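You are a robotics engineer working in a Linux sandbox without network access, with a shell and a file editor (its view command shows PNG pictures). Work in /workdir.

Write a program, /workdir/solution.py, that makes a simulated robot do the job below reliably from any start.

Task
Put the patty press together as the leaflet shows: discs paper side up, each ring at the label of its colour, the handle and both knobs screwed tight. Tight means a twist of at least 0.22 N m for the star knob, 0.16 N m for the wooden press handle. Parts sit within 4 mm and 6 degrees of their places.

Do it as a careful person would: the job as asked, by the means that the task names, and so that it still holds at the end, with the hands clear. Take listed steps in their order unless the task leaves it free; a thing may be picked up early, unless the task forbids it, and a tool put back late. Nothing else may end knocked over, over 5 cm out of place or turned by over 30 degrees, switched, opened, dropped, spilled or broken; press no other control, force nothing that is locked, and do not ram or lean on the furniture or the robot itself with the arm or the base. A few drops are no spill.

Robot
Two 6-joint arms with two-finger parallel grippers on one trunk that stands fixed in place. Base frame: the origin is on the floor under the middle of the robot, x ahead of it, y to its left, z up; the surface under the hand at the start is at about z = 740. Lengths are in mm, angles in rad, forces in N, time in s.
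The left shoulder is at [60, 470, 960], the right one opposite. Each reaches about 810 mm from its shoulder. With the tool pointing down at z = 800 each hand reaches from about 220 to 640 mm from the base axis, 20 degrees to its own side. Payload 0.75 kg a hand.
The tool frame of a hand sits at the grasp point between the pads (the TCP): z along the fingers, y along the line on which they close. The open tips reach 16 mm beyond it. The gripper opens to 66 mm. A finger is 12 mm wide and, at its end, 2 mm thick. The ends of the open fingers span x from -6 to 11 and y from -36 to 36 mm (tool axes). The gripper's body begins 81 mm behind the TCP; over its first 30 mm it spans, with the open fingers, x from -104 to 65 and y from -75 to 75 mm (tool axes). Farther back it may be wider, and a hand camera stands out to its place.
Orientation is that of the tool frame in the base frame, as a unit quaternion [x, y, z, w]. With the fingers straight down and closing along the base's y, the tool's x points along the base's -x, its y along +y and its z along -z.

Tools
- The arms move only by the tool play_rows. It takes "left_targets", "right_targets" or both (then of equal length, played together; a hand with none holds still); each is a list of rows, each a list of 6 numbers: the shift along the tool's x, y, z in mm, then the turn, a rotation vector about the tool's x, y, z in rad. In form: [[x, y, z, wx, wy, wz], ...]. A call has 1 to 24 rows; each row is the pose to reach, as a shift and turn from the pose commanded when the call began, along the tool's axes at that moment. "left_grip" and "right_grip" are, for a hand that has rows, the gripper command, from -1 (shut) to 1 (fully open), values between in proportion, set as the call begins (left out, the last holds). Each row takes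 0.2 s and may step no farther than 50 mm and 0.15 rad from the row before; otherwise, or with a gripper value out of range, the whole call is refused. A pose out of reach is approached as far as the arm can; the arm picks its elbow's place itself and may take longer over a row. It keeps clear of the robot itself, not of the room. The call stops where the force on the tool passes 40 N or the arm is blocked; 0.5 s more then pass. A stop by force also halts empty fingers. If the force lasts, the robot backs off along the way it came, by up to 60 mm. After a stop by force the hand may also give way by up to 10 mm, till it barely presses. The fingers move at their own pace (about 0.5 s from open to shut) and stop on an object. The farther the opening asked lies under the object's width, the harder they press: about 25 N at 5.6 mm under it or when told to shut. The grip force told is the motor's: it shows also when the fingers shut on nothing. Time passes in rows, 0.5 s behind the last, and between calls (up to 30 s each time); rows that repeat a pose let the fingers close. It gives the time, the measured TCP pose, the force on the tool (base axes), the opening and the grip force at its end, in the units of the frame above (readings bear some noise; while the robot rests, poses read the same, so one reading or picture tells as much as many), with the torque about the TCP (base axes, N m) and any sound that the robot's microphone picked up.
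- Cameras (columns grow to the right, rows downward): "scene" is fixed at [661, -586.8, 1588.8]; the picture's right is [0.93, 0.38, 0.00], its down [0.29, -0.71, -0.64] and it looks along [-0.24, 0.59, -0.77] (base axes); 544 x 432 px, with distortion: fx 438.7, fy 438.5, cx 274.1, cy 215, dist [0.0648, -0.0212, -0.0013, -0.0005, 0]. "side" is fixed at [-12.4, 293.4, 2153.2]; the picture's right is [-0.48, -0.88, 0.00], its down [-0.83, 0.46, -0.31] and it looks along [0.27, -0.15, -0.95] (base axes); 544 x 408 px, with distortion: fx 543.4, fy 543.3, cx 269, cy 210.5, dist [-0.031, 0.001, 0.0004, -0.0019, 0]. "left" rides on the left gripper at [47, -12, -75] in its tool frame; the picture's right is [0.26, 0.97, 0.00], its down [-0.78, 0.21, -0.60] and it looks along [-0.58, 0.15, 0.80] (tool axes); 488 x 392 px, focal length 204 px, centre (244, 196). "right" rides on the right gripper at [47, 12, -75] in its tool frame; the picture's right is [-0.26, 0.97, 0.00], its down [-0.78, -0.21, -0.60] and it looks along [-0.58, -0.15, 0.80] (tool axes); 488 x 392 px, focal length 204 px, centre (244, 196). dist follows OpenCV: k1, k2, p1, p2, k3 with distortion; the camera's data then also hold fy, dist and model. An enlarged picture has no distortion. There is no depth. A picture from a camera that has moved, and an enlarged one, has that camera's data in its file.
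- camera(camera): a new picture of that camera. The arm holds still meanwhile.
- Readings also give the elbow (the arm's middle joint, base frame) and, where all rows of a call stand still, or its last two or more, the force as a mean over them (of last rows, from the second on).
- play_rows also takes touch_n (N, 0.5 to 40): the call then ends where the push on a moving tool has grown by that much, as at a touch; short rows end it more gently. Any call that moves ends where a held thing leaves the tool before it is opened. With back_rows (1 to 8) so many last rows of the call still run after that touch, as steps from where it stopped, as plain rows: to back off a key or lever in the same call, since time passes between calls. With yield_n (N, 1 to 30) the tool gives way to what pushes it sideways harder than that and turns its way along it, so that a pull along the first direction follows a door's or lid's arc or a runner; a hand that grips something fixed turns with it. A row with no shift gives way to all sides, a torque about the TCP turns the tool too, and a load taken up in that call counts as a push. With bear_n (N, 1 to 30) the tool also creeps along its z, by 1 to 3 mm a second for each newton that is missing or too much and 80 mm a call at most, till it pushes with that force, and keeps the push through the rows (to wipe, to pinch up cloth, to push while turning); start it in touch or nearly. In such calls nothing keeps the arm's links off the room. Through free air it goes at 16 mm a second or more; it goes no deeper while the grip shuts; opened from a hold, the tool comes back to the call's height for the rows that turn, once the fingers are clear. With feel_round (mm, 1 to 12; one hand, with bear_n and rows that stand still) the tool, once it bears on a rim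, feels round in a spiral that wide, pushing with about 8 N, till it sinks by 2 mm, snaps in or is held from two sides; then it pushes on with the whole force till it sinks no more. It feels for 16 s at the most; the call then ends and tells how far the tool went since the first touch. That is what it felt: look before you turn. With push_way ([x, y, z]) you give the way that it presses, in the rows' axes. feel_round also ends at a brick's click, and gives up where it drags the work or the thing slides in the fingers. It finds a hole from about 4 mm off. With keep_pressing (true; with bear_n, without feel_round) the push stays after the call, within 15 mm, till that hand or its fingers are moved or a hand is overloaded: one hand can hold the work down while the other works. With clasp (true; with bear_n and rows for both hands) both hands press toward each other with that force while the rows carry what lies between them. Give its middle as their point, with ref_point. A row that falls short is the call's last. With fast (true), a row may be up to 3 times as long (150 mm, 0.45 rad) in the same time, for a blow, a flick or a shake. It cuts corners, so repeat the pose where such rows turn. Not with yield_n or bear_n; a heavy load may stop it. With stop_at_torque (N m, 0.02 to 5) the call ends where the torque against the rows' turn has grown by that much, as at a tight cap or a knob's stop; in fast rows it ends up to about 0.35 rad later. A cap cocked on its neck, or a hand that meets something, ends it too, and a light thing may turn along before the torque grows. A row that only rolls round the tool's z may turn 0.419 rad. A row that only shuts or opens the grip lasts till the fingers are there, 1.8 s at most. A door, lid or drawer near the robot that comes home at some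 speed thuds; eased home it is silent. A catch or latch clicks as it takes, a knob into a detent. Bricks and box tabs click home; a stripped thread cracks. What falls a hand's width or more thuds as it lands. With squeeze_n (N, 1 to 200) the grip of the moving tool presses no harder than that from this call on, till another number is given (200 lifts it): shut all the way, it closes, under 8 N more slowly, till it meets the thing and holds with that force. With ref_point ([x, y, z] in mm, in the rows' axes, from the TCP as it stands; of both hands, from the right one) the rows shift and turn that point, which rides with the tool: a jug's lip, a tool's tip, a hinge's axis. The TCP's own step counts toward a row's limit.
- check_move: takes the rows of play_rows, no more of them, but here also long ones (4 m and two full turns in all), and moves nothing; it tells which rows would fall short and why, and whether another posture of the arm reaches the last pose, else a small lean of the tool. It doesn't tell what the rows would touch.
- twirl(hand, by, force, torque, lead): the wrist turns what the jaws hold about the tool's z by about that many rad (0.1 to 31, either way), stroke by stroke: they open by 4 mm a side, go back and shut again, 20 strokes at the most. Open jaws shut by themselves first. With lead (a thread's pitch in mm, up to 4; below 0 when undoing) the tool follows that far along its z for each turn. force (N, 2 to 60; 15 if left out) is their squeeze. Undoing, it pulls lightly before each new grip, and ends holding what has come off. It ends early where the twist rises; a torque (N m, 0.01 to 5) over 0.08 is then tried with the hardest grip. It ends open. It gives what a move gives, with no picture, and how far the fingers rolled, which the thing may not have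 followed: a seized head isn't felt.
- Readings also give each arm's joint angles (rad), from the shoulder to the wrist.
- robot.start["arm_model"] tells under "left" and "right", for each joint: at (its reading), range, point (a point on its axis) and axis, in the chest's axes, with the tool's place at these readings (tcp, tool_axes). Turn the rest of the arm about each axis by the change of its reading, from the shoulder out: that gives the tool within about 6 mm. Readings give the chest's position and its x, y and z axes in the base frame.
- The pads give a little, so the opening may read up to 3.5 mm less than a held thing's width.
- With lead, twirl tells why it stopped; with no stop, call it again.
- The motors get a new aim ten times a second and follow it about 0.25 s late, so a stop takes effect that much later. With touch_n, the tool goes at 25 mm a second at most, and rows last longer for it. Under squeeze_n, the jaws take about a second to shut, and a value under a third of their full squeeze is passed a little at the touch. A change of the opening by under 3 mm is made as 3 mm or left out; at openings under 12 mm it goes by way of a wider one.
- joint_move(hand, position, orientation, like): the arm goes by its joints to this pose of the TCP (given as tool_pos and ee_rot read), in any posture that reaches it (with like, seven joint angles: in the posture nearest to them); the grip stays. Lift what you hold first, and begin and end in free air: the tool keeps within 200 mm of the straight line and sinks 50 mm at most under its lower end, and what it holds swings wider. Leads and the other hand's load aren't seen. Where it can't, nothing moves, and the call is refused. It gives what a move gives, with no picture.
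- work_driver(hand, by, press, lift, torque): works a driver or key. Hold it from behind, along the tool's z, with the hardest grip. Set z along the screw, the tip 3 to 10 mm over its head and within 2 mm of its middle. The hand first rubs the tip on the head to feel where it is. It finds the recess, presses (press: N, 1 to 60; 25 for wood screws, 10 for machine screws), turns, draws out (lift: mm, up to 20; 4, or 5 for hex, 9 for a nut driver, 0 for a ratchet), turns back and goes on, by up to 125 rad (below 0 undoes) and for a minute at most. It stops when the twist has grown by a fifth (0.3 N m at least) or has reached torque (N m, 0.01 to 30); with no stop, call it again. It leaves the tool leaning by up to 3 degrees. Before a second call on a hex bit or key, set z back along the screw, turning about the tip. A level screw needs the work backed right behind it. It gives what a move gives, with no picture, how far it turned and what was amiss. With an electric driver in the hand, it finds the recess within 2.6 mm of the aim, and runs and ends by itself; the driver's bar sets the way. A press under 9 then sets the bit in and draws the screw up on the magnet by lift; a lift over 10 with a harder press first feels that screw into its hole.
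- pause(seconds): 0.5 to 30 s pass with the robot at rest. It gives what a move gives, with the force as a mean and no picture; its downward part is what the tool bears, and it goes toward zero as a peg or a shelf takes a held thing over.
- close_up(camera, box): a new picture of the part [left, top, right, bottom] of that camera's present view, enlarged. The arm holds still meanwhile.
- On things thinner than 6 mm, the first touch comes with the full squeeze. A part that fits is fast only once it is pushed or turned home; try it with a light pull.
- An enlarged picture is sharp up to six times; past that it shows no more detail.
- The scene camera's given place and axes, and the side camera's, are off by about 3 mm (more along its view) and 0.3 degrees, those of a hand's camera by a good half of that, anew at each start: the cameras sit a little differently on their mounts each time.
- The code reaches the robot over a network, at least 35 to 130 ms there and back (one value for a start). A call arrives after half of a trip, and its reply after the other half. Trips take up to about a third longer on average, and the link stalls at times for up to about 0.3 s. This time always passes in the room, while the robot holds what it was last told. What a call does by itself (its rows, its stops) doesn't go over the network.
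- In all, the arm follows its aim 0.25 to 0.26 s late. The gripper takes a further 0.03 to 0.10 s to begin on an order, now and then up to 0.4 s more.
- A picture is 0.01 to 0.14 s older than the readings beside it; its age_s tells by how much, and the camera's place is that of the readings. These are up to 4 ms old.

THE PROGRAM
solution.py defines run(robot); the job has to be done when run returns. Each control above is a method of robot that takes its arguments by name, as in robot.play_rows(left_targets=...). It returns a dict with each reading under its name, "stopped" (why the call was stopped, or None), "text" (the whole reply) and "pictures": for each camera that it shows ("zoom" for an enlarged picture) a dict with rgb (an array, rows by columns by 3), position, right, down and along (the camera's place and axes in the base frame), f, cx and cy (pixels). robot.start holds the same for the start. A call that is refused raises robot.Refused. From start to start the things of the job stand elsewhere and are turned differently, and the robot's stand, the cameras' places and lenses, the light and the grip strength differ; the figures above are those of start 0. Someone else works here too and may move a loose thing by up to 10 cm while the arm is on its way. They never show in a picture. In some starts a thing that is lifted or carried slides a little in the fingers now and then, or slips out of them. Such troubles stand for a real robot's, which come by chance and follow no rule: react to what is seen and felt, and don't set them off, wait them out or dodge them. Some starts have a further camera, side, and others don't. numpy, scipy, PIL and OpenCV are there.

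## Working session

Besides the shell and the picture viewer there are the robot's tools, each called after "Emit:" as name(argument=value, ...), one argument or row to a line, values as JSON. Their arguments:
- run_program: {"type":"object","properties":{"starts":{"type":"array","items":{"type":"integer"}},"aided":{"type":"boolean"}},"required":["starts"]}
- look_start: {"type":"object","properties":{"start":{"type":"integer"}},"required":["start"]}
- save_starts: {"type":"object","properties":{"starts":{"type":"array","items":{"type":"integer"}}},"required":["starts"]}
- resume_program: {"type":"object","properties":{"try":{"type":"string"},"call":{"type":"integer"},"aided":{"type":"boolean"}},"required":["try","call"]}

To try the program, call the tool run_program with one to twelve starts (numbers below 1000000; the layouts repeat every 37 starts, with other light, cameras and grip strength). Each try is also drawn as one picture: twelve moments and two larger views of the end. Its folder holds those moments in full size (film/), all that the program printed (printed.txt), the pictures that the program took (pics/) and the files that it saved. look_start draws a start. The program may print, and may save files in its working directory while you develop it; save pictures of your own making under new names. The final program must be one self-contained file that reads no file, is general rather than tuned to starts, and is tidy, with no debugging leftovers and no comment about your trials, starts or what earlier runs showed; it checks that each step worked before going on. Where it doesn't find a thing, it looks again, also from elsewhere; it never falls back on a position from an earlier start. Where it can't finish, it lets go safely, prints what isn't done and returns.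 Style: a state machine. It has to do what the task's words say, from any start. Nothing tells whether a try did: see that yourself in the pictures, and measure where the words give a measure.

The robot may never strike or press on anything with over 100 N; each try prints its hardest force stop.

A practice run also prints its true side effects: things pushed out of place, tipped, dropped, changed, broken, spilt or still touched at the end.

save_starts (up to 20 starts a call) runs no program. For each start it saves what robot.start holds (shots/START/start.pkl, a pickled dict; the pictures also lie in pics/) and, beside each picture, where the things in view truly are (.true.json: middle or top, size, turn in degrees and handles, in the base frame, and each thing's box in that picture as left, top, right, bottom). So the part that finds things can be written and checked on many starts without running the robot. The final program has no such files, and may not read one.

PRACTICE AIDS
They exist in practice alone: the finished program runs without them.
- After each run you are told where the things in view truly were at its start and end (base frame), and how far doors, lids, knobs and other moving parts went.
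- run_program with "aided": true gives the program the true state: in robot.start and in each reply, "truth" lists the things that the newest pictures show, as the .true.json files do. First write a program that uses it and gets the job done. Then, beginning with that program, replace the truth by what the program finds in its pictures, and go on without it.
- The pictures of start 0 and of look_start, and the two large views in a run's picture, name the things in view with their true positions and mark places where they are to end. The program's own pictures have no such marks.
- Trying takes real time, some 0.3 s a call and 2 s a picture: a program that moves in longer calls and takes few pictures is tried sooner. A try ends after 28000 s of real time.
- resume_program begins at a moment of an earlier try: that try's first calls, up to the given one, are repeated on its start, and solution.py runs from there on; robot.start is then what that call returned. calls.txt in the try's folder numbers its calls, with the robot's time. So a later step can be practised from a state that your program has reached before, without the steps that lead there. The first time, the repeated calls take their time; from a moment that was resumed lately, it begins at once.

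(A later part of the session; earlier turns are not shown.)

```bash
cd /workdir && cat src/j_job.py
```

```text
# ---------------------------------------------------------------------------
# The job
# ---------------------------------------------------------------------------

class State(Enum):
    SURVEY = auto()     # look over the table with both hands' cameras
    CHOOSE = auto()     # take the leaflet's next step and plan a move for it
    SEARCH = auto()     # look for a missing part from other places
    APPROACH = auto()   # go over the part and see that it is still there
    GRASP = auto()
    CARRY = auto()
    INSERT = auto()
    SET_DOWN = auto()   # put the part on the table, for the other hand or another grip
    SCREW = auto()
    VERIFY = auto()     # see that the part sits in its place
    RECOVER = auto()
    FINISH = auto()     # let go, draw back and tell what isn't done
    END = auto()


PARK = (310, 480, 1020, 0, 0)
LOOKOUTS = ((360, 170, 960, -15, 18), (400, 120, 960, -42, -5), (420, 270, 970, -20, -18), (380, 400, 970, 0, -22))
MORE_LOOKOUTS = ((380, 90, 960, -55, 40), (330, 260, 1000, -25, 25), (380, 300, 1020, -10, 5))
PITCH = 1.5


def station(hand, x, y, z, yaw, lean):
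    """A pose that is given for the left hand, mirrored for the right one."""
    sign = 1 if hand.side == "left" else -1
    return pose((x, sign * y, z), pointing(sign * yaw * DEG, lean * DEG))


class Job:
    def __init__(self, robot):
        self.robot, self.calibration = robot, Calibration()
        self.hands = [Hand(robot, side, self.calibration) for side in ("right", "left")]
        self.world = World(self.calibration)
        self.hand = self.hands[0]                       # the one at work; the other is parked
        self.slot = self.thing = self.move = None       # the step, its part and the plan for it
        self.held = None                                # the part's pose in tool axes while it is held
        self.troubles = 0

    def run(self):
        state = State.SURVEY
        while state is not State.END:
            try:
                state = getattr(self, state.name.lower())()
            except (Trouble, self.robot.Refused) as trouble:
                print(f"{state.name.lower()} ({self.slot.name if self.slot else 'start'}): {trouble}")
                self.troubles += 1
                state = State.END if state is State.FINISH else State.RECOVER if self.troubles < 6 else State.FINISH

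    # -- Moving ------------------------------------------------------------

    def outline(self):
        """Points of the working hand and what it holds, in tool axes."""
        load = [] if self.held is None else [apply(self.held, self.thing.kind.skin)]
        return np.vstack([GRIPPER_BODY, finger_skin(self.hand.width), *load])

    def travel(self, target):
        self.hand.follow(route(self.hand, target, self.world.room(), self.outline()))

    def work_with(self, hand):
        if hand is not self.hand:
            self.travel(station(self.hand, *PARK))
            self.hand = hand

    # -- Looking -----------------------------------------------------------

    def load(self):
        """What the hand holds, as something that hides other things."""
        return [] if self.held is None else [(self.thing.kind.shape, self.hand.T @ self.held, 2.0)]

    def look_round(self, fallen=False):
        """Takes a wide picture and notes what it shows of the base and the loose parts."""
        hand, picture = self.hand, self.hand.look()
        if self.world.has_base:
            self.world.track_base(hand, [picture], self.load())
        if self.held is not None:
            picture.cover(apply(hand.T @ self.held, self.thing.kind.skin))
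        self.world.scan(hand, picture, fallen)

    def see_base(self, *closer):
        """Measures where the base is, from a new wide picture and any enlarged ones."""
        hand, world = self.hand, self.world
        pictures = [hand.look(), *closer]
        if world.track_base(hand, pictures, self.load()):
            return
        self.calibration.loosen_base(5, 0.03)
        if not (world.track_base(hand, pictures[:1], self.load()) or world.find_base(hand, pictures[0])):
            raise Trouble("the base isn't seen")

    def locate(self, kind, T, own, others=(), on_base=False):
        """A part's pose from an enlarged picture; own is the covariance of where it was thought to be."""
        hand = self.hand
        prior = self.calibration.expect(hand, T, own, on_base)
        fit = search([hand.look_closely(kind, T)], kind.shape, prior, spins(kind, T), others, 8)
        if fit.support < kind.sure or fit.count < 25:
            raise Trouble(f"the {kind.name} isn't seen where it should be")
        return self.calibration.learn(hand, prior, fit, on_base)

    def see_held(self, target=()):
        """Measures how the part sits in the fingers; returns the picture, which also shows the target's points."""
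        hand, kind = self.hand, self.thing.kind
        if abs(hand.width - kind.width) > 6:
            raise Trouble(f"the {kind.name} isn't in the fingers")
        picture = hand.look_at(np.vstack([apply(self.held, kind.skin), *(apply(inv(hand.T), p) for p in target)]))
        others = [(shape, inv(hand.T) @ T, margin) for shape, T, margin in self.world.occluders()]
        fit = search([picture], kind.shape, Fit(self.held, scatter(1.2, 1.2, 0.03, 0.03)), (), others, 5)
        if fit.support < kind.sure:
            raise Trouble(f"the {kind.name} has shifted in the fingers")
        self.held = fit.T
        return hand.placed(picture)

    # -- States ------------------------------------------------------------

    def survey(self):
        world = self.world
        for hand in self.hands:
            hand.sweep_to(station(hand, *PARK), width=OPEN)
        for lookouts in (LOOKOUTS, MORE_LOOKOUTS):
            for hand in self.hands:
                for lookout in lookouts:
                    hand.sweep_to(station(hand, *lookout))
                    hand.measured = hand.measured or hand.find_mount()
                    picture = hand.look()
                    if not (world.has_base and world.track_base(hand, [picture])) and not world.has_base:
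                        world.find_base(hand, picture)
                    world.ground.take_in(picture)
                    world.leaflet.take_in(picture)
                    world.scan(hand, picture)
                hand.sweep_to(station(hand, *PARK))
            if world.has_base and world.leaflet.T is not None:
                return State.CHOOSE
        print("The base or the leaflet isn't found.")
        return State.FINISH

    def choose(self):
        slot = next((slot for slot in self.world.slots if not slot.done), None)
        if slot is None:
            return State.FINISH
        if slot is not self.slot:
            self.slot, self.troubles = slot, 0
        slot.tries += 1
        if slot.tries > 14:
            return State.FINISH
        if slot.filled:
            return State.SCREW
        things = [thing for thing in self.world.things if thing.kind is slot.kind]
        plans = [(plan_move(self.world, self.hands, thing, slot), thing) for thing in things]
        self.move, self.thing = min(plans, key=lambda plan: plan[0].cost, default=(Move(), None))
        return State.APPROACH if np.isfinite(self.move.cost) else State.SEARCH

    def search(self):
        world, kind = self.world, self.slot.kind
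        known = sum(thing.kind is kind for thing in world.things)
        low, high = world.ground.outline.min(0), world.ground.outline.max(0)
        points = [np.array([x, y, TABLE]) for x in np.linspace(low[0] + 50, high[0] - 130, 3)
                  for y in np.linspace(low[1] + 60, high[1] - 60, 6)]
        while points:
            point = points.pop(np.argmin([norm(point - self.hand.T[:3, 3]) for point in points]))
            hand = min(self.hands, key=lambda h: norm(point - h.link.shoulder))
            for tool in viewpoints(hand, point, world.room())[:1]:
                self.work_with(hand)
                self.travel(tool)
                self.look_round(fallen=True)
            if sum(thing.kind is kind for thing in world.things) > known:
                return State.CHOOSE
        print(f"No {kind.name} is found that a hand can take.")
        return State.FINISH

    def approach(self):
        pick, thing = self.move.pick, self.thing
        self.work_with(pick.hand)
        self.hand.grip(opening(thing.kind))
        planned = thing.middle
        over, beside = hover_over(pick.tool, self.world.room(), self.outline())
        self.travel(beside)
        self.look_round(fallen=not thing.stands)
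        if thing not in self.world.things or norm(thing.middle - planned) > 10:
            return State.CHOOSE
        pick.tool = regrasp(thing.kind, thing.T, pick)
        if np.isinf(cost_of(self.hand, thing.kind, pick.tool, self.world.room(thing), 30)):
            return State.CHOOSE
        return State.GRASP

    def grasp(self):
        hand, thing, kind, pick = self.hand, self.thing, self.thing.kind, self.move.pick
        pad, loose = pad_of(kind), 0.004 if thing.stands else 0.03
        gap = apply(thing.T, kind.skin)[:, 2].max() + 7 - apply(pick.tool, fingers(kind))[:, 2].min()
        for _ in range(3):
            hand.come_down_to(shifted(pick.tool, gap * UP))
            thing.T = self.locate(kind, resting(thing), scatter(4, 100 * loose, loose, 0.2))
            pick.tool = regrasp(kind, resting(thing), pick)
            if norm(change(hand.T, pick.tool)[:2]) < 4 and apart(hand.T, pick.tool)[1] < 0.06:
                break
        target = apply(pick.tool, pad)
        if hand.trim(pad, target) > 2:
            raise Trouble("the hand doesn't settle over the " + kind.name)
        hand.rise(target[2] - apply(hand.T, pad)[2], 6.0)
        if (above := apply(hand.T, pad)[2] - target[2]) > 1.5:
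            hand.rise(-max(above, 2.5), 6.0)
        if apply(hand.T, pad)[2] - target[2] > 3:
            raise Trouble("the fingers don't get down beside the " + kind.name)
        hand.grip(0)
        if abs(hand.width - kind.width) > 6:
            raise Trouble(f"the fingers haven't got the {kind.name}")
        self.world.things.remove(thing)
        self.held = inv(hand.T) @ thing.T
        self.held[1, 3] -= apply(self.held, kind.grip * UP)[1]
        hand.rise(30, 10.0)
        self.see_held()
        return State.CARRY

    def goal(self, height):
        """The pose that the held part is to have at a height over where it first meets its place."""
        if self.move.spot is not None:
            return shifted(self.move.spot, height * UP)
        return self.world.place_of(self.slot, self.slot.entry + height)

    def tool_for(self, goal):
        """The planned pose of the tool, corrected so that the held part comes to lie at goal."""
        R = self.move.put.tool[:3, :3]
        R = rot(swing(R @ self.held[:3, 2], goal[:3, 2])) @ R
        if self.thing.kind is BAR:
            R = rot(wrap(2 * (heading(goal[:, 0]) - heading(R @ self.held[:3, 0]))) / 2 * UP) @ R
        return pose(goal[:3, 3] - R @ self.held[:3, 3], R)

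    def carry(self):
        self.travel(self.tool_for(self.goal(70 if self.slot.entry < 50 or self.move.spot is not None else 40)))
        self.see_held()
        if self.move.spot is None:
            self.see_base()
            return State.INSERT
        self.look_round()
        return State.SET_DOWN

    def insert(self):
        hand, slot, kind = self.hand, self.slot, self.thing.kind
        for offset in ((0, 0), (0, 0), (1.5, 0), (-1.5, 0), (0, 1.5), (0, -1.5)):
            for _ in range(3):
                hand.come_down_to(self.tool_for(self.goal(6)))
                self.see_base(self.see_held([apply(self.goal(-8), kind.skin[kind.skin[:, 2] < 1])]))
                miss = change(hand.T, self.tool_for(self.goal(6)))
                if norm(miss[:2]) < 3.5 and norm(miss[3:]) < 0.035:
                    break
            way = (self.held[:3, 0], heading(self.tool_for(self.goal(0))[:3, :3] @ self.held[:3, 0])) if kind is BAR else None
            hand.trim(self.held[:3, 3], apply(self.goal(0), (*offset, 0)), 0.4, way)
            end = slot.entry - 4 if slot.twist else slot.seat
            above = hand.lower(self.held[:3, 3], self.world.place_of(slot, end)[2, 3])
            self.calibration.loosen_base(0.5, 0.003)
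            if above < 2.2:
                break
            hand.rise(self.goal(14)[2, 3] - (hand.T @ self.held)[2, 3] + 4, 10.0)
        else:
            raise Trouble(f"the {kind.name} doesn't go in")
        slot.filled = True
        if slot.twist:
            hand.circle(self.held[:3, 3], -40 * DEG, 0)
        self.let_go()
        return State.SCREW if slot.twist else State.VERIFY

    def set_down(self):
        hand, thing = self.hand, self.thing
        hand.come_down_to(self.tool_for(self.goal(8)))
        hand.lower(self.held[:3, 3], self.goal(0)[2, 3])
        thing.T = hand.T @ self.held
        self.world.things.append(thing)
        self.let_go()
        return State.CHOOSE

    def let_go(self):
        """Opens the fingers and goes up to where the camera looks down on the part."""
        hand = self.hand
        hand.grip(min(OPEN, hand.width + 13))
        self.held = None
        hand.glide(*hover_over(hand.T, self.world.room(), self.outline()), step=12.0)

    def screw(self):
        slot, kind, world = self.slot, self.slot.kind, self.world
        room, others = world.room(), world.occluders(slot)
        plans = [(plan_strokes(hand, kind, world.place_of(slot), room), hand) for hand in self.hands]
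        (cost, lean, first, span), hand = min(plans, key=lambda plan: plan[0][0] + (plan[1] is not self.hand))
        if lean is None:
            raise Trouble(f"no hand can turn the {kind.name}")
        self.work_with(hand)
        hand.grip(opening(kind))
        pad, T = pad_of(kind), world.place_of(slot, slot.entry - 4)
        start = upright(T[:3, 3], first) @ grasp(kind, lean)
        self.travel(hover_over(start, room, self.outline(), 45)[1])
        self.see_base()
        T = self.locate(kind, T, scatter(0.5, 4, 0.01, 0.3), others, True)
        if kind is KNOB:
            back = (first - heading(T[:, 0]) + 8 * DEG) % (60 * DEG) - 8 * DEG
            first, span = first - back, max(1, (span - back + 8 * DEG) // (60 * DEG)) * 60 * DEG
        height = T[2, 3] - world.calibration.base[2, 3]
        hand.come_down_to(upright(world.place_of(slot, height)[:3, 3], first) @ grasp(kind, lean))
        stops = 0
        for _ in range(math.ceil(14 * 2 * math.pi / span)):
            target = world.place_of(slot, height + kind.grip)[:3, 3]
            hand.trim(pad, target, 1.2)
            hand.grip(0)
            if abs(hand.width - kind.width) > 7:
                raise Trouble(f"the fingers haven't got the {kind.name}")
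            begin, rest = hand.T, hand.aim
            try:
                hand.circle(pad, -span, 2 + PITCH * span / (2 * math.pi), 0.04 if height < slot.seat + 2 else 0.1,
                            stop_at_torque=slot.twist)
                stops = 0
            except Stopped:
                stops += 1
            turn = (heading(begin[:, 1]) - heading(hand.T[:, 1]) + 0.3) % (2 * math.pi) - 0.3
            if stops == 2:
                slot.tight = True
                self.let_go()
                return State.VERIFY
            hand.grip(opening(kind))
            if kind is KNOB:
                turn = round(turn / (60 * DEG)) * 60 * DEG
            height -= PITCH * turn / (2 * math.pi)
            if turn > 0.1:
                hand.circle(pad, turn, hand.aim[2, 3] - rest[2, 3] + begin[2, 3] - (target - begin[:3, :3] @ pad)[2]
                            + PITCH * turn / (2 * math.pi), 0.12)
            height = self.locate(kind, world.place_of(slot, height), scatter(0.5, 1.5, 0.01, 0.3), others, True)[2, 3] - TABLE - PLATE
        raise Trouble(f"the {kind.name} doesn't get tight")

    def verify(self):
        slot, world = self.slot, self.world
        self.see_base()
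        T = self.locate(slot.kind, world.place_of(slot), scatter(1.5, 2, 0.03, 0.02 if slot.kind is BAR else 0.3),
                        world.occluders(slot), True)
        off = inv(world.place_of(slot)) @ T
        if norm(off[:3, 3]) > 3.5 or off[2, 2] < math.cos(5.5 * DEG):
            raise Trouble(f"the {slot.kind.name} doesn't sit in its place")
        return State.CHOOSE

    def recover(self):
        return State.FINISH

    def finish(self):
        undone = [slot.name for slot in self.world.slots if not slot.done]
        print("Not done: " + ", ".join(undone[:1]) if undone else "The press is put together.")
        if undone:
            return State.END
        self.travel(station(self.hand, *PARK))
        return State.END


def run(robot):
    Job(robot).run()
```

```bash
cd /workdir && cat src/g_find.py src/h_world.py
```

```text
# ---------------------------------------------------------------------------
# Finding things in pictures
# ---------------------------------------------------------------------------

class Chart:
    """The directions of a picture's edges, laid flat on a level plane."""

    def __init__(self, picture, height, coarse=1.0):
        eye = picture.place[:3, 3]
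        self.cell = coarse * (eye[2] - height) / 190
        reach = 1.7 * (eye[2] - height)
        self.origin = np.maximum(eye[:2] - reach, REGION[0])
        xs, ys = map(np.arange, self.origin, np.minimum(eye[:2] + reach, REGION[1]), [self.cell] * 2)
        pixels = picture.project(np.stack(np.broadcast_arrays(xs, ys[:, None], height), -1))
        flat = picture.sample(pixels, cv2.GaussianBlur(picture.smooth, (0, 0), 0.4 * coarse))
        dx, dy = (cv2.Sobel(flat, cv2.CV_32F, *d, scale=0.125) for d in ((1, 0), (0, 1)))
        share = picture.shows(pixels, 2) / ((dx * dx + dy * dy).sum(2) + 25)
        self.fields = [cv2.GaussianBlur((f.sum(2) * share).astype(np.float32), (0, 0), 0.6)
                       for f in (dx * dx - dy * dy, 2 * dx * dy)]

    def match(self, points, tangents):
        """How well edge points, given from a middle, fit at each cell."""
        cells = np.round(points[:, :2] / self.cell).astype(int)
        half = np.abs(cells).max(0)
        angle = 2 * np.arctan2(tangents[:, 0], -tangents[:, 1])
        score = 0
        for field, part in zip(self.fields, (np.cos(angle), np.sin(angle))):
            kernel = np.zeros(2 * half[::-1] + 1, np.float32)
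            np.add.at(kernel, tuple((cells + half).T[::-1]), part / len(cells))
            score = score + cv2.filter2D(field, -1, kernel, borderType=cv2.BORDER_CONSTANT)
        return score


chart_of = functools.lru_cache(maxsize=12)(Chart)


def guesses(picture, shape, rest, yaws, height, most, coarse, least):
    """Poses, rest shifted and turned by one of yaws, at which the edges near a height seem to be in the picture."""
    eye = apply(inv(rest), rest[:3, 3] + 3000 * UP)
    rows = shape.edges(eye)
    rows = rows[~shape.hides(rows[:, :3], eye) & (np.abs(apply(rest, rows[:, :3])[:, 2] - height) < 5)]
    chart = chart_of(picture, height, coarse)
    poses = [upright((0, 0, 0), yaw) @ rest for yaw in yaws]
    scores = np.array([chart.match(apply(T, rows[:, :3]), rows[:, 3:6] @ T[:3, :3].T) for T in poses])
    best = scores.max(0)
    window = np.ones((2 * round(8 / chart.cell) + 1,) * 2)
    peaks = sorted(np.argwhere((best > least) & (best >= cv2.dilate(best, window))), key=lambda p: -best[tuple(p)])
    return [shifted(poses[scores[:, row, column].argmax()], (*(chart.origin + chart.cell * np.array([column, row])), 0))
            for row, column in peaks[:most]]


def search(pictures, shape, prior, starts=(), others=(), reach=12.0):
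    """The best fit within about reach pixels of the unenlarged picture from any start."""
    starts = sweep(pictures[0], shape, list(starts) or [prior.T], reach * pictures[0].f / WIDE_F, others)
    return max((refine(pictures, shape, prior, T, others, 8.0) for T in [prior.T] + starts), key=lambda f: f.count)


def colours_in(picture, pixels):
    """Brightness, warmth and greenness against the table's, for an array of rows of pixels."""
    red, green, blue = np.log((picture.sample(pixels) + 4) / picture.table).transpose(2, 0, 1)
    return np.stack([(red + green + blue) / 3, red - blue, green - (red + blue) / 2], -1)


def colours_at(picture, points, shape, T):
    """The colours at a shape's points, as far as they are in view."""
    pixels = picture.project(apply(T, points[~shape.hides(points, apply(inv(T), picture.place[:3, 3]))]))
    pixels = pixels[picture.shows(pixels)]
    return colours_in(picture, pixels[None])[0] if len(pixels) else np.full((1, 3), np.nan)


def is_table(colours):
    return (np.abs(colours) < (0.55, 0.13, 0.07)).all(-1)


class Leaflet:
    """The leaflet on its stand, found by votes for its pale margin."""

    SHAPE, SLANT = leaflet_shape(), pose((0, 0, TABLE + 5), rot(29.6 * DEG * EY))
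    FRONT = Shape().box((-4, -220, 0), (-4, 220, 305)).skin(4.0)
    SKIN = np.vstack([FRONT, apply(inv(SLANT) @ upright((294, 0, 0), math.pi) @ SLANT, FRONT)])
    PLACES = np.stack(np.meshgrid(np.arange(440, 800, 8.0), np.arange(-360, 261, 12.0), 0.0), -1).reshape(-1, 3)
    YAWS = np.arange(-21, 22, 3) * DEG

    def __init__(self):
        self.votes, self.pictures, self.T = np.zeros((len(self.YAWS), len(self.PLACES))), [], None

    def take_in(self, picture):
        red, _, blue = np.log(picture.smooth + 4).transpose(2, 0, 1)
        pale = 2 * red - blue
        rows = self.SHAPE.edges(None)[::3]
        for votes, yaw in zip(self.votes, self.YAWS):
            inner, outer = (picture.project(apply(upright((0, 0, 0), yaw) @ self.SLANT, rows[:, :3] + step * rows[:, 6:9])
                                            + self.PLACES[:, None]) for step in (-7, 9))
            rise = np.clip(picture.sample(inner, pale) - picture.sample(outer, pale), -0.35, 0.35)
            votes += (rise * (picture.shows(inner) & picture.shows(outer))).sum(1)
        self.pictures.append(picture)
        yaw, place = np.unravel_index(self.votes.argmax(), self.votes.shape)
        T = upright(self.PLACES[place], self.YAWS[yaw]) @ self.SLANT
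        fit = refine(self.pictures, self.SHAPE, Fit(T, scatter(8, 2, 0.015, 0.04)))
        self.T = fit.T if self.votes.max() > 17 else None


class Ground:
    """The outline of the blue table top."""

    CELL = 6.0
    POINTS = np.stack(np.meshgrid(*map(np.arange, *REGION, (CELL, CELL)), TABLE, indexing="ij"), -1)[:, :, 0]

    def __init__(self):
        self.blue, self.outline = np.zeros(self.POINTS.shape[:2], np.uint8), None

    def take_in(self, picture):
        eye, pixels = picture.place[:3, 3], picture.project(self.POINTS)
        near = norm(self.POINTS - eye, axis=-1) < 1.9 * (eye[2] - TABLE)
        self.blue |= near & picture.shows(pixels) & is_table(colours_in(picture, pixels))
        _, labels, stats, _ = cv2.connectedComponentsWithStats(cv2.morphologyEx(self.blue, cv2.MORPH_OPEN, np.ones((4, 4))))
        areas = np.r_[0, stats[1:, cv2.CC_STAT_AREA]]
        points = self.POINTS[areas[labels] > areas.max() / 6]
        if len(points):
            self.outline = cv2.convexHull(points[:, :2].astype(np.float32))[:, 0]

    def depth(self, point):
        """How far a point lies within the table's edge."""
        return cv2.pointPolygonTest(self.outline, (float(point[0]), float(point[1])), True)

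# ---------------------------------------------------------------------------
# What is known of the table
# ---------------------------------------------------------------------------

@dataclass(eq=False)
class Thing:
    """A loose part; merit tells how well it was seen."""
    kind: Kind
    T: np.ndarray
    merit: float = 1.0

    @property
    def middle(self):
        return apply(self.T, (0, 0, self.kind.height / 2))

    @property
    def stands(self):
        return self.T[2, 2] > 0.9

    def overlaps(self, other):
        a, b = (thing.T @ pose((0, 0, thing.kind.height / 2)) for thing in (self, other))
        spines = [apply(T, np.linspace(-140, 140, 29)[:, None] * EX * (thing.kind is BAR))[:, :2]
                  for T, thing in ((a, self), (b, other))]
        return norm(spines[0][:, None] - spines[1], axis=2).min() < max(0.8 * (self.kind.radius + other.kind.radius), 22)


def lying(kind):
    """The pose of a part on its side at the origin, for those that can lie."""
    rise = 8.5 * DEG if kind is HANDLE else 0.0
    height = 16.3 if kind is HANDLE else kind.radius
    return pose((0, 0, TABLE + height), rot((math.pi / 2 - rise) * EY)) @ pose((0, 0, -kind.height / 2))


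def resting(thing):
    """The nearest pose in which a part rests on the table."""
    kind, T = thing.kind, thing.T
    if thing.stands:
        return upright((*T[:2, 3], TABLE), heading(T[:, 0]))
    return upright((*thing.middle[:2], 0), heading(T[:, 2])) @ lying(kind)


def rests(kind, fallen):
    """Ways in which a part may be met with: pose, turns about the vertical, height of its plainest edges."""
    standing = (pose((0, 0, TABLE)), kind.yaws if kind in (BAR, KNOB) else (0.0,), TABLE + kind.rim)
    on_side = (lying(kind), np.arange(0, 360 if kind is HANDLE else 180, 15) * DEG, TABLE + kind.radius)
    if kind is HANDLE:
        return [on_side, standing]
    return [standing, on_side] if fallen and kind in (SLEEVE, SPRING) else [standing]


def on_table(picture, thing):
    """Whether the picture has the part's colour on it and the bare table round it."""
    kind, T = thing.kind, thing.T
    colour = np.median(colours_at(picture, kind.skin, kind.shape, T), axis=0)
    if not all(low < value < high for value, (low, high) in zip(colour, kind.looks)):
        return False
    shadow = apply(T, kind.skin)[:, :2]
    ways = np.array([level(angle)[:2] for angle in np.arange(0, 360, 10) * DEG])
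    fringe = np.c_[shadow[(shadow @ ways.T).argmax(0)] + 7 * ways, np.full(len(ways), TABLE)]
    if kind is BAR:
        fringe = apply(T, [(x, y, 0) for x in range(-150, 151, 15) for y in (-24, 24)])
    return is_table(colours_at(picture, apply(inv(T), fringe), kind.shape, T)).mean() > 0.42


def sightings(picture, kinds, fallen):
    """The parts of these kinds that a wide picture shows on the table, best first."""
    found = []
    for kind in kinds:
        coarse = 2.0 if kind is BAR else 1.0
        for rest, yaws, height in rests(kind, fallen):
            starts = guesses(picture, kind.shape, rest, yaws, height, 30, coarse, 0.2)
            for T in [T for T in starts if on_table(picture, Thing(kind, T))][:6]:
                fit = refine([picture], kind.shape, Fit(T, scatter(3, 2, 0.01, 0.08)), None, (), 4 * coarse)
                sharp = picture.f / norm(fit.T[:3, 3] - picture.place[:3, 3])
                thing = Thing(kind, fit.T, fit.support ** 3 * fit.shown * math.sqrt(sharp))
                if fit.support > 0.75 and fit.shown > 0.5 and on_table(picture, thing):
                    found.append(thing)
    return sorted(found, key=lambda thing: -thing.merit)


@dataclass(eq=False)
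class Slot:
    """A place in the press. Heights are those of the part's foot over the plate."""
    name: str
    kind: Kind
    x: float
    entry: float            # where the part first meets what takes it
    seat: float             # where it ends
    twist: float = 0.0      # N m to which it is screwed
    filled: bool = False
    tight: bool = False
    tries: int = 0

    @property
    def done(self):
        return self.filled and (self.tight or not self.twist)


def leaflet_steps():
    pins = [(f"at the {colour} label", x) for colour, x in LABEL_X.items()]
    posts = [("on the red side's post", -POST_X), ("on the green side's post", POST_X)]
    return ([Slot("disc " + where, DISC, x, PIN_TOP, 0) for where, x in pins]
            + [Slot(kind.name, kind, LABEL_X[colour], 9, 0) for colour, kind in RINGS.items()]
            + [Slot("follower " + where, FOLLOWER, x, 26, 9) for where, x in pins]
            + [Slot("sleeve " + where, SLEEVE, x, POST_TOP, 0) for where, x in posts]
            + [Slot("bar", BAR, 0, POST_TOP, 46), Slot("handle", HANDLE, 0, 70, 58, 0.3)]
            + [Slot("spring " + where, SPRING, x, POST_TOP, 58) for where, x in posts]
            + [Slot("knob " + where, KNOB, x, POST_TOP, 88, 0.4) for where, x in posts])


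class Room:
    """A map of how high things stand, in several copies that are widened by growing margins."""

    CELL, MARGINS = 2.0, np.array([2, 4, 8, 14, 22])
    STAND_FRONT, STAND_TOP, NEIGHBOURS = 184.0, 840.0, 105.0

    def __init__(self, clouds, outline):
        self.size = ((REGION[1] - REGION[0]) / self.CELL).astype(int)
        heights = np.full(self.size, TABLE, np.float32)
        points = np.vstack(clouds)
        np.maximum.at(heights, self.cells(points), points[:, 2])
        x, y = (low + self.CELL * np.arange(count) for low, count in zip(REGION[0], self.size))
        heights[x < self.STAND_FRONT] = self.STAND_TOP
        heights[:, (y < outline[:, 1].min() - self.NEIGHBOURS) | (y > outline[:, 1].max() + self.NEIGHBOURS)] = TABLE + 130
        self.maps = np.array([cv2.dilate(heights, cv2.getStructuringElement(cv2.MORPH_ELLIPSE, (m + 1, m + 1)))
                              for m in self.MARGINS.tolist()])

    def cells(self, points):
        return tuple(np.clip(np.round((points[:, :2] - REGION[0]) / self.CELL).astype(int), 0, self.size - 1).T)

    def clearance(self, points, upward=1.0):
        """The widest margin that all points keep: sideways, and by the share `upward` also above things."""
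        rows, columns = self.cells(points)
        free = (points[:, 2] >= self.maps[:, rows, columns] + upward * self.MARGINS[:, None]).all(1)
        return int((self.MARGINS * free).max())


class World:
    def __init__(self, calibration):
        self.calibration, self.leaflet, self.ground = calibration, Leaflet(), Ground()
        self.things, self.slots, self.has_base = [], leaflet_steps(), False

    def place_of(self, slot, height=None):
        return self.calibration.base @ pose((slot.x, 0, slot.seat if height is None else height))

    def assembled(self, without=None):
        return [(slot.kind, self.place_of(slot)) for slot in self.slots if slot.filled and slot is not without]

    def occluders(self, without=None):
        return [(kind.shape, T, 1.0) for kind, T in self.assembled(without)]

    def wanted(self):
        """The kinds of the parts that aren't in the press yet, one entry for each part."""
        return [slot.kind for slot in self.slots if not slot.filled]

    def missing(self):
        wanted = self.wanted()
        return [kind for kind in dict.fromkeys(wanted) if sum(t.kind is kind for t in self.things) < wanted.count(kind)]

    def room(self, without=None):
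        solids = [(BASE, self.calibration.base)] + self.assembled(without)
        solids += [(thing.kind, thing.T) for thing in self.things if thing is not without]
        return Room([apply(T, kind.skin) for kind, T in solids] + [apply(self.leaflet.T, Leaflet.SKIN)],
                    self.ground.outline)

    def find_base(self, hand, picture):
        """Looks for the base all over a wide picture."""
        fits, back = [], inv(self.calibration.base)
        for guess in guesses(picture, BASE.shape, pose((0, 0, TABLE + PLATE)), BASE.yaws, TABLE + PLATE, 8, 2.2, 0.15):
            for T in (guess, guess @ upright((0, -16, 0), math.pi)):
                others = [(shape, T @ back @ place, margin) for shape, place, margin in self.occluders()]
                prior = self.calibration.expect(hand, T, scatter(8, 0.2, 0.001, 0.06))
                fits.append(refine([picture], BASE.shape, prior, None, others, 10))
        best = max(fits, key=lambda fit: fit.support * fit.count, default=None)
        if best is None or best.support < 0.72 or best.count < 100:
            return False
        self.calibration.put_base(best.T, 10, 0.05)
        self.has_base = True
        return self.track_base(hand, [picture])

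    def track_base(self, hand, pictures, others=()):
        """Corrects the calibration by the base, if the pictures show it near where it is expected."""
        prior = self.calibration.expect(hand, self.calibration.base, scatter(0.01, 0.2, 0.001, 0.0001), True)
        others, camera = self.occluders() + list(others), pictures[0].place
        if np.trace(prior.spread[3:, 3:]) > 0.03 ** 2:
            starts = [turned(prior.T, roll * DEG * camera[:3, 2], camera[:3, 3]) for roll in (-6, -3, 0, 3, 6)]
            fit = search(pictures, BASE.shape, prior, starts, others, 30)
        else:
            fit = search(pictures, BASE.shape, prior, (), others, 10)
        if fit.support < 0.7 or fit.count < 80:
            return False
        self.calibration.learn(hand, prior, fit, True)
        for picture in pictures:
            hand.placed(picture)
        return True

    def mask(self, picture):
        """Masks the press and the leaflet."""
        base = self.calibration.base
        picture.cover(apply(base, BASE.skin[BASE.skin[:, 2] <= 0]))
        for sign in (-1, 1):
            picture.cover(apply(base, [(sign * POST_X + x, y, z) for x in (-6, 6) for y in (-6, 6) for z in (0, POST_TOP)]))
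        for kind, T in self.assembled():
            picture.cover(apply(T, kind.skin))
        if self.leaflet.T is not None:
            picture.cover(apply(self.leaflet.T, Leaflet.SHAPE.edges(None)[:, :3]))

    def scan(self, hand, picture, fallen=False):
        """Brings the list of loose parts up to date with a wide picture that the hand has just taken."""
        self.mask(picture)
        self.things = [thing for thing in self.things if not is_gone(picture, thing)]
        seen, met = sightings(picture, dict.fromkeys(self.wanted()), fallen), []
        for new in seen:
            if any(new.overlaps(thing) for thing in met):
                continue
            met.append(new)
            known = [thing for thing in self.things if thing.overlaps(new)]
            if len(known) == 1 and known[0].kind is new.kind and known[0].stands == new.stands:
                if new.merit > 0.8 * known[0].merit or norm(new.middle - known[0].middle) > 15:
                    known[0].T, known[0].merit = new.T, new.merit
                continue
            new = confirmed(hand, new, [rival for rival in seen if rival.overlaps(new)])
            if new is not None:
                self.things = [thing for thing in self.things if not thing.overlaps(new)] + [new]


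def is_gone(picture, thing):
    """Whether a picture has the bare table where a part was."""
    if picture.shows(picture.project(apply(thing.T, thing.kind.skin))).mean() < 0.8:
        return False
    colours = colours_at(picture, thing.kind.skin, thing.kind.shape, thing.T)
    return (is_table(colours) & (colours[:, 0] > -0.35)).mean() > 0.85


def confirmed(hand, thing, rivals):
    """The one of some overlapping sightings that an enlarged picture bears out, if any."""
    picture = hand.look_closely(thing.kind, thing.T)
    fits = [(search([picture], rival.kind.shape, Fit(rival.T, scatter(4, 3, 0.015, 0.15)), spins(rival.kind, rival.T), (), 4),
             rival) for rival in rivals[:4]]
    fit, best = max(fits, key=lambda pair: pair[0].support * pair[0].shown ** 0.5 / pair[1].kind.sure)
    return Thing(best.kind, fit.T, best.merit) if fit.support > best.kind.sure else None


def spins(kind, T):
    """The turns of a part about its axis that a search has to try."""
    return [T] if kind is BAR else [T @ upright((0, 0, 0), yaw) for yaw in kind.yaws]
```

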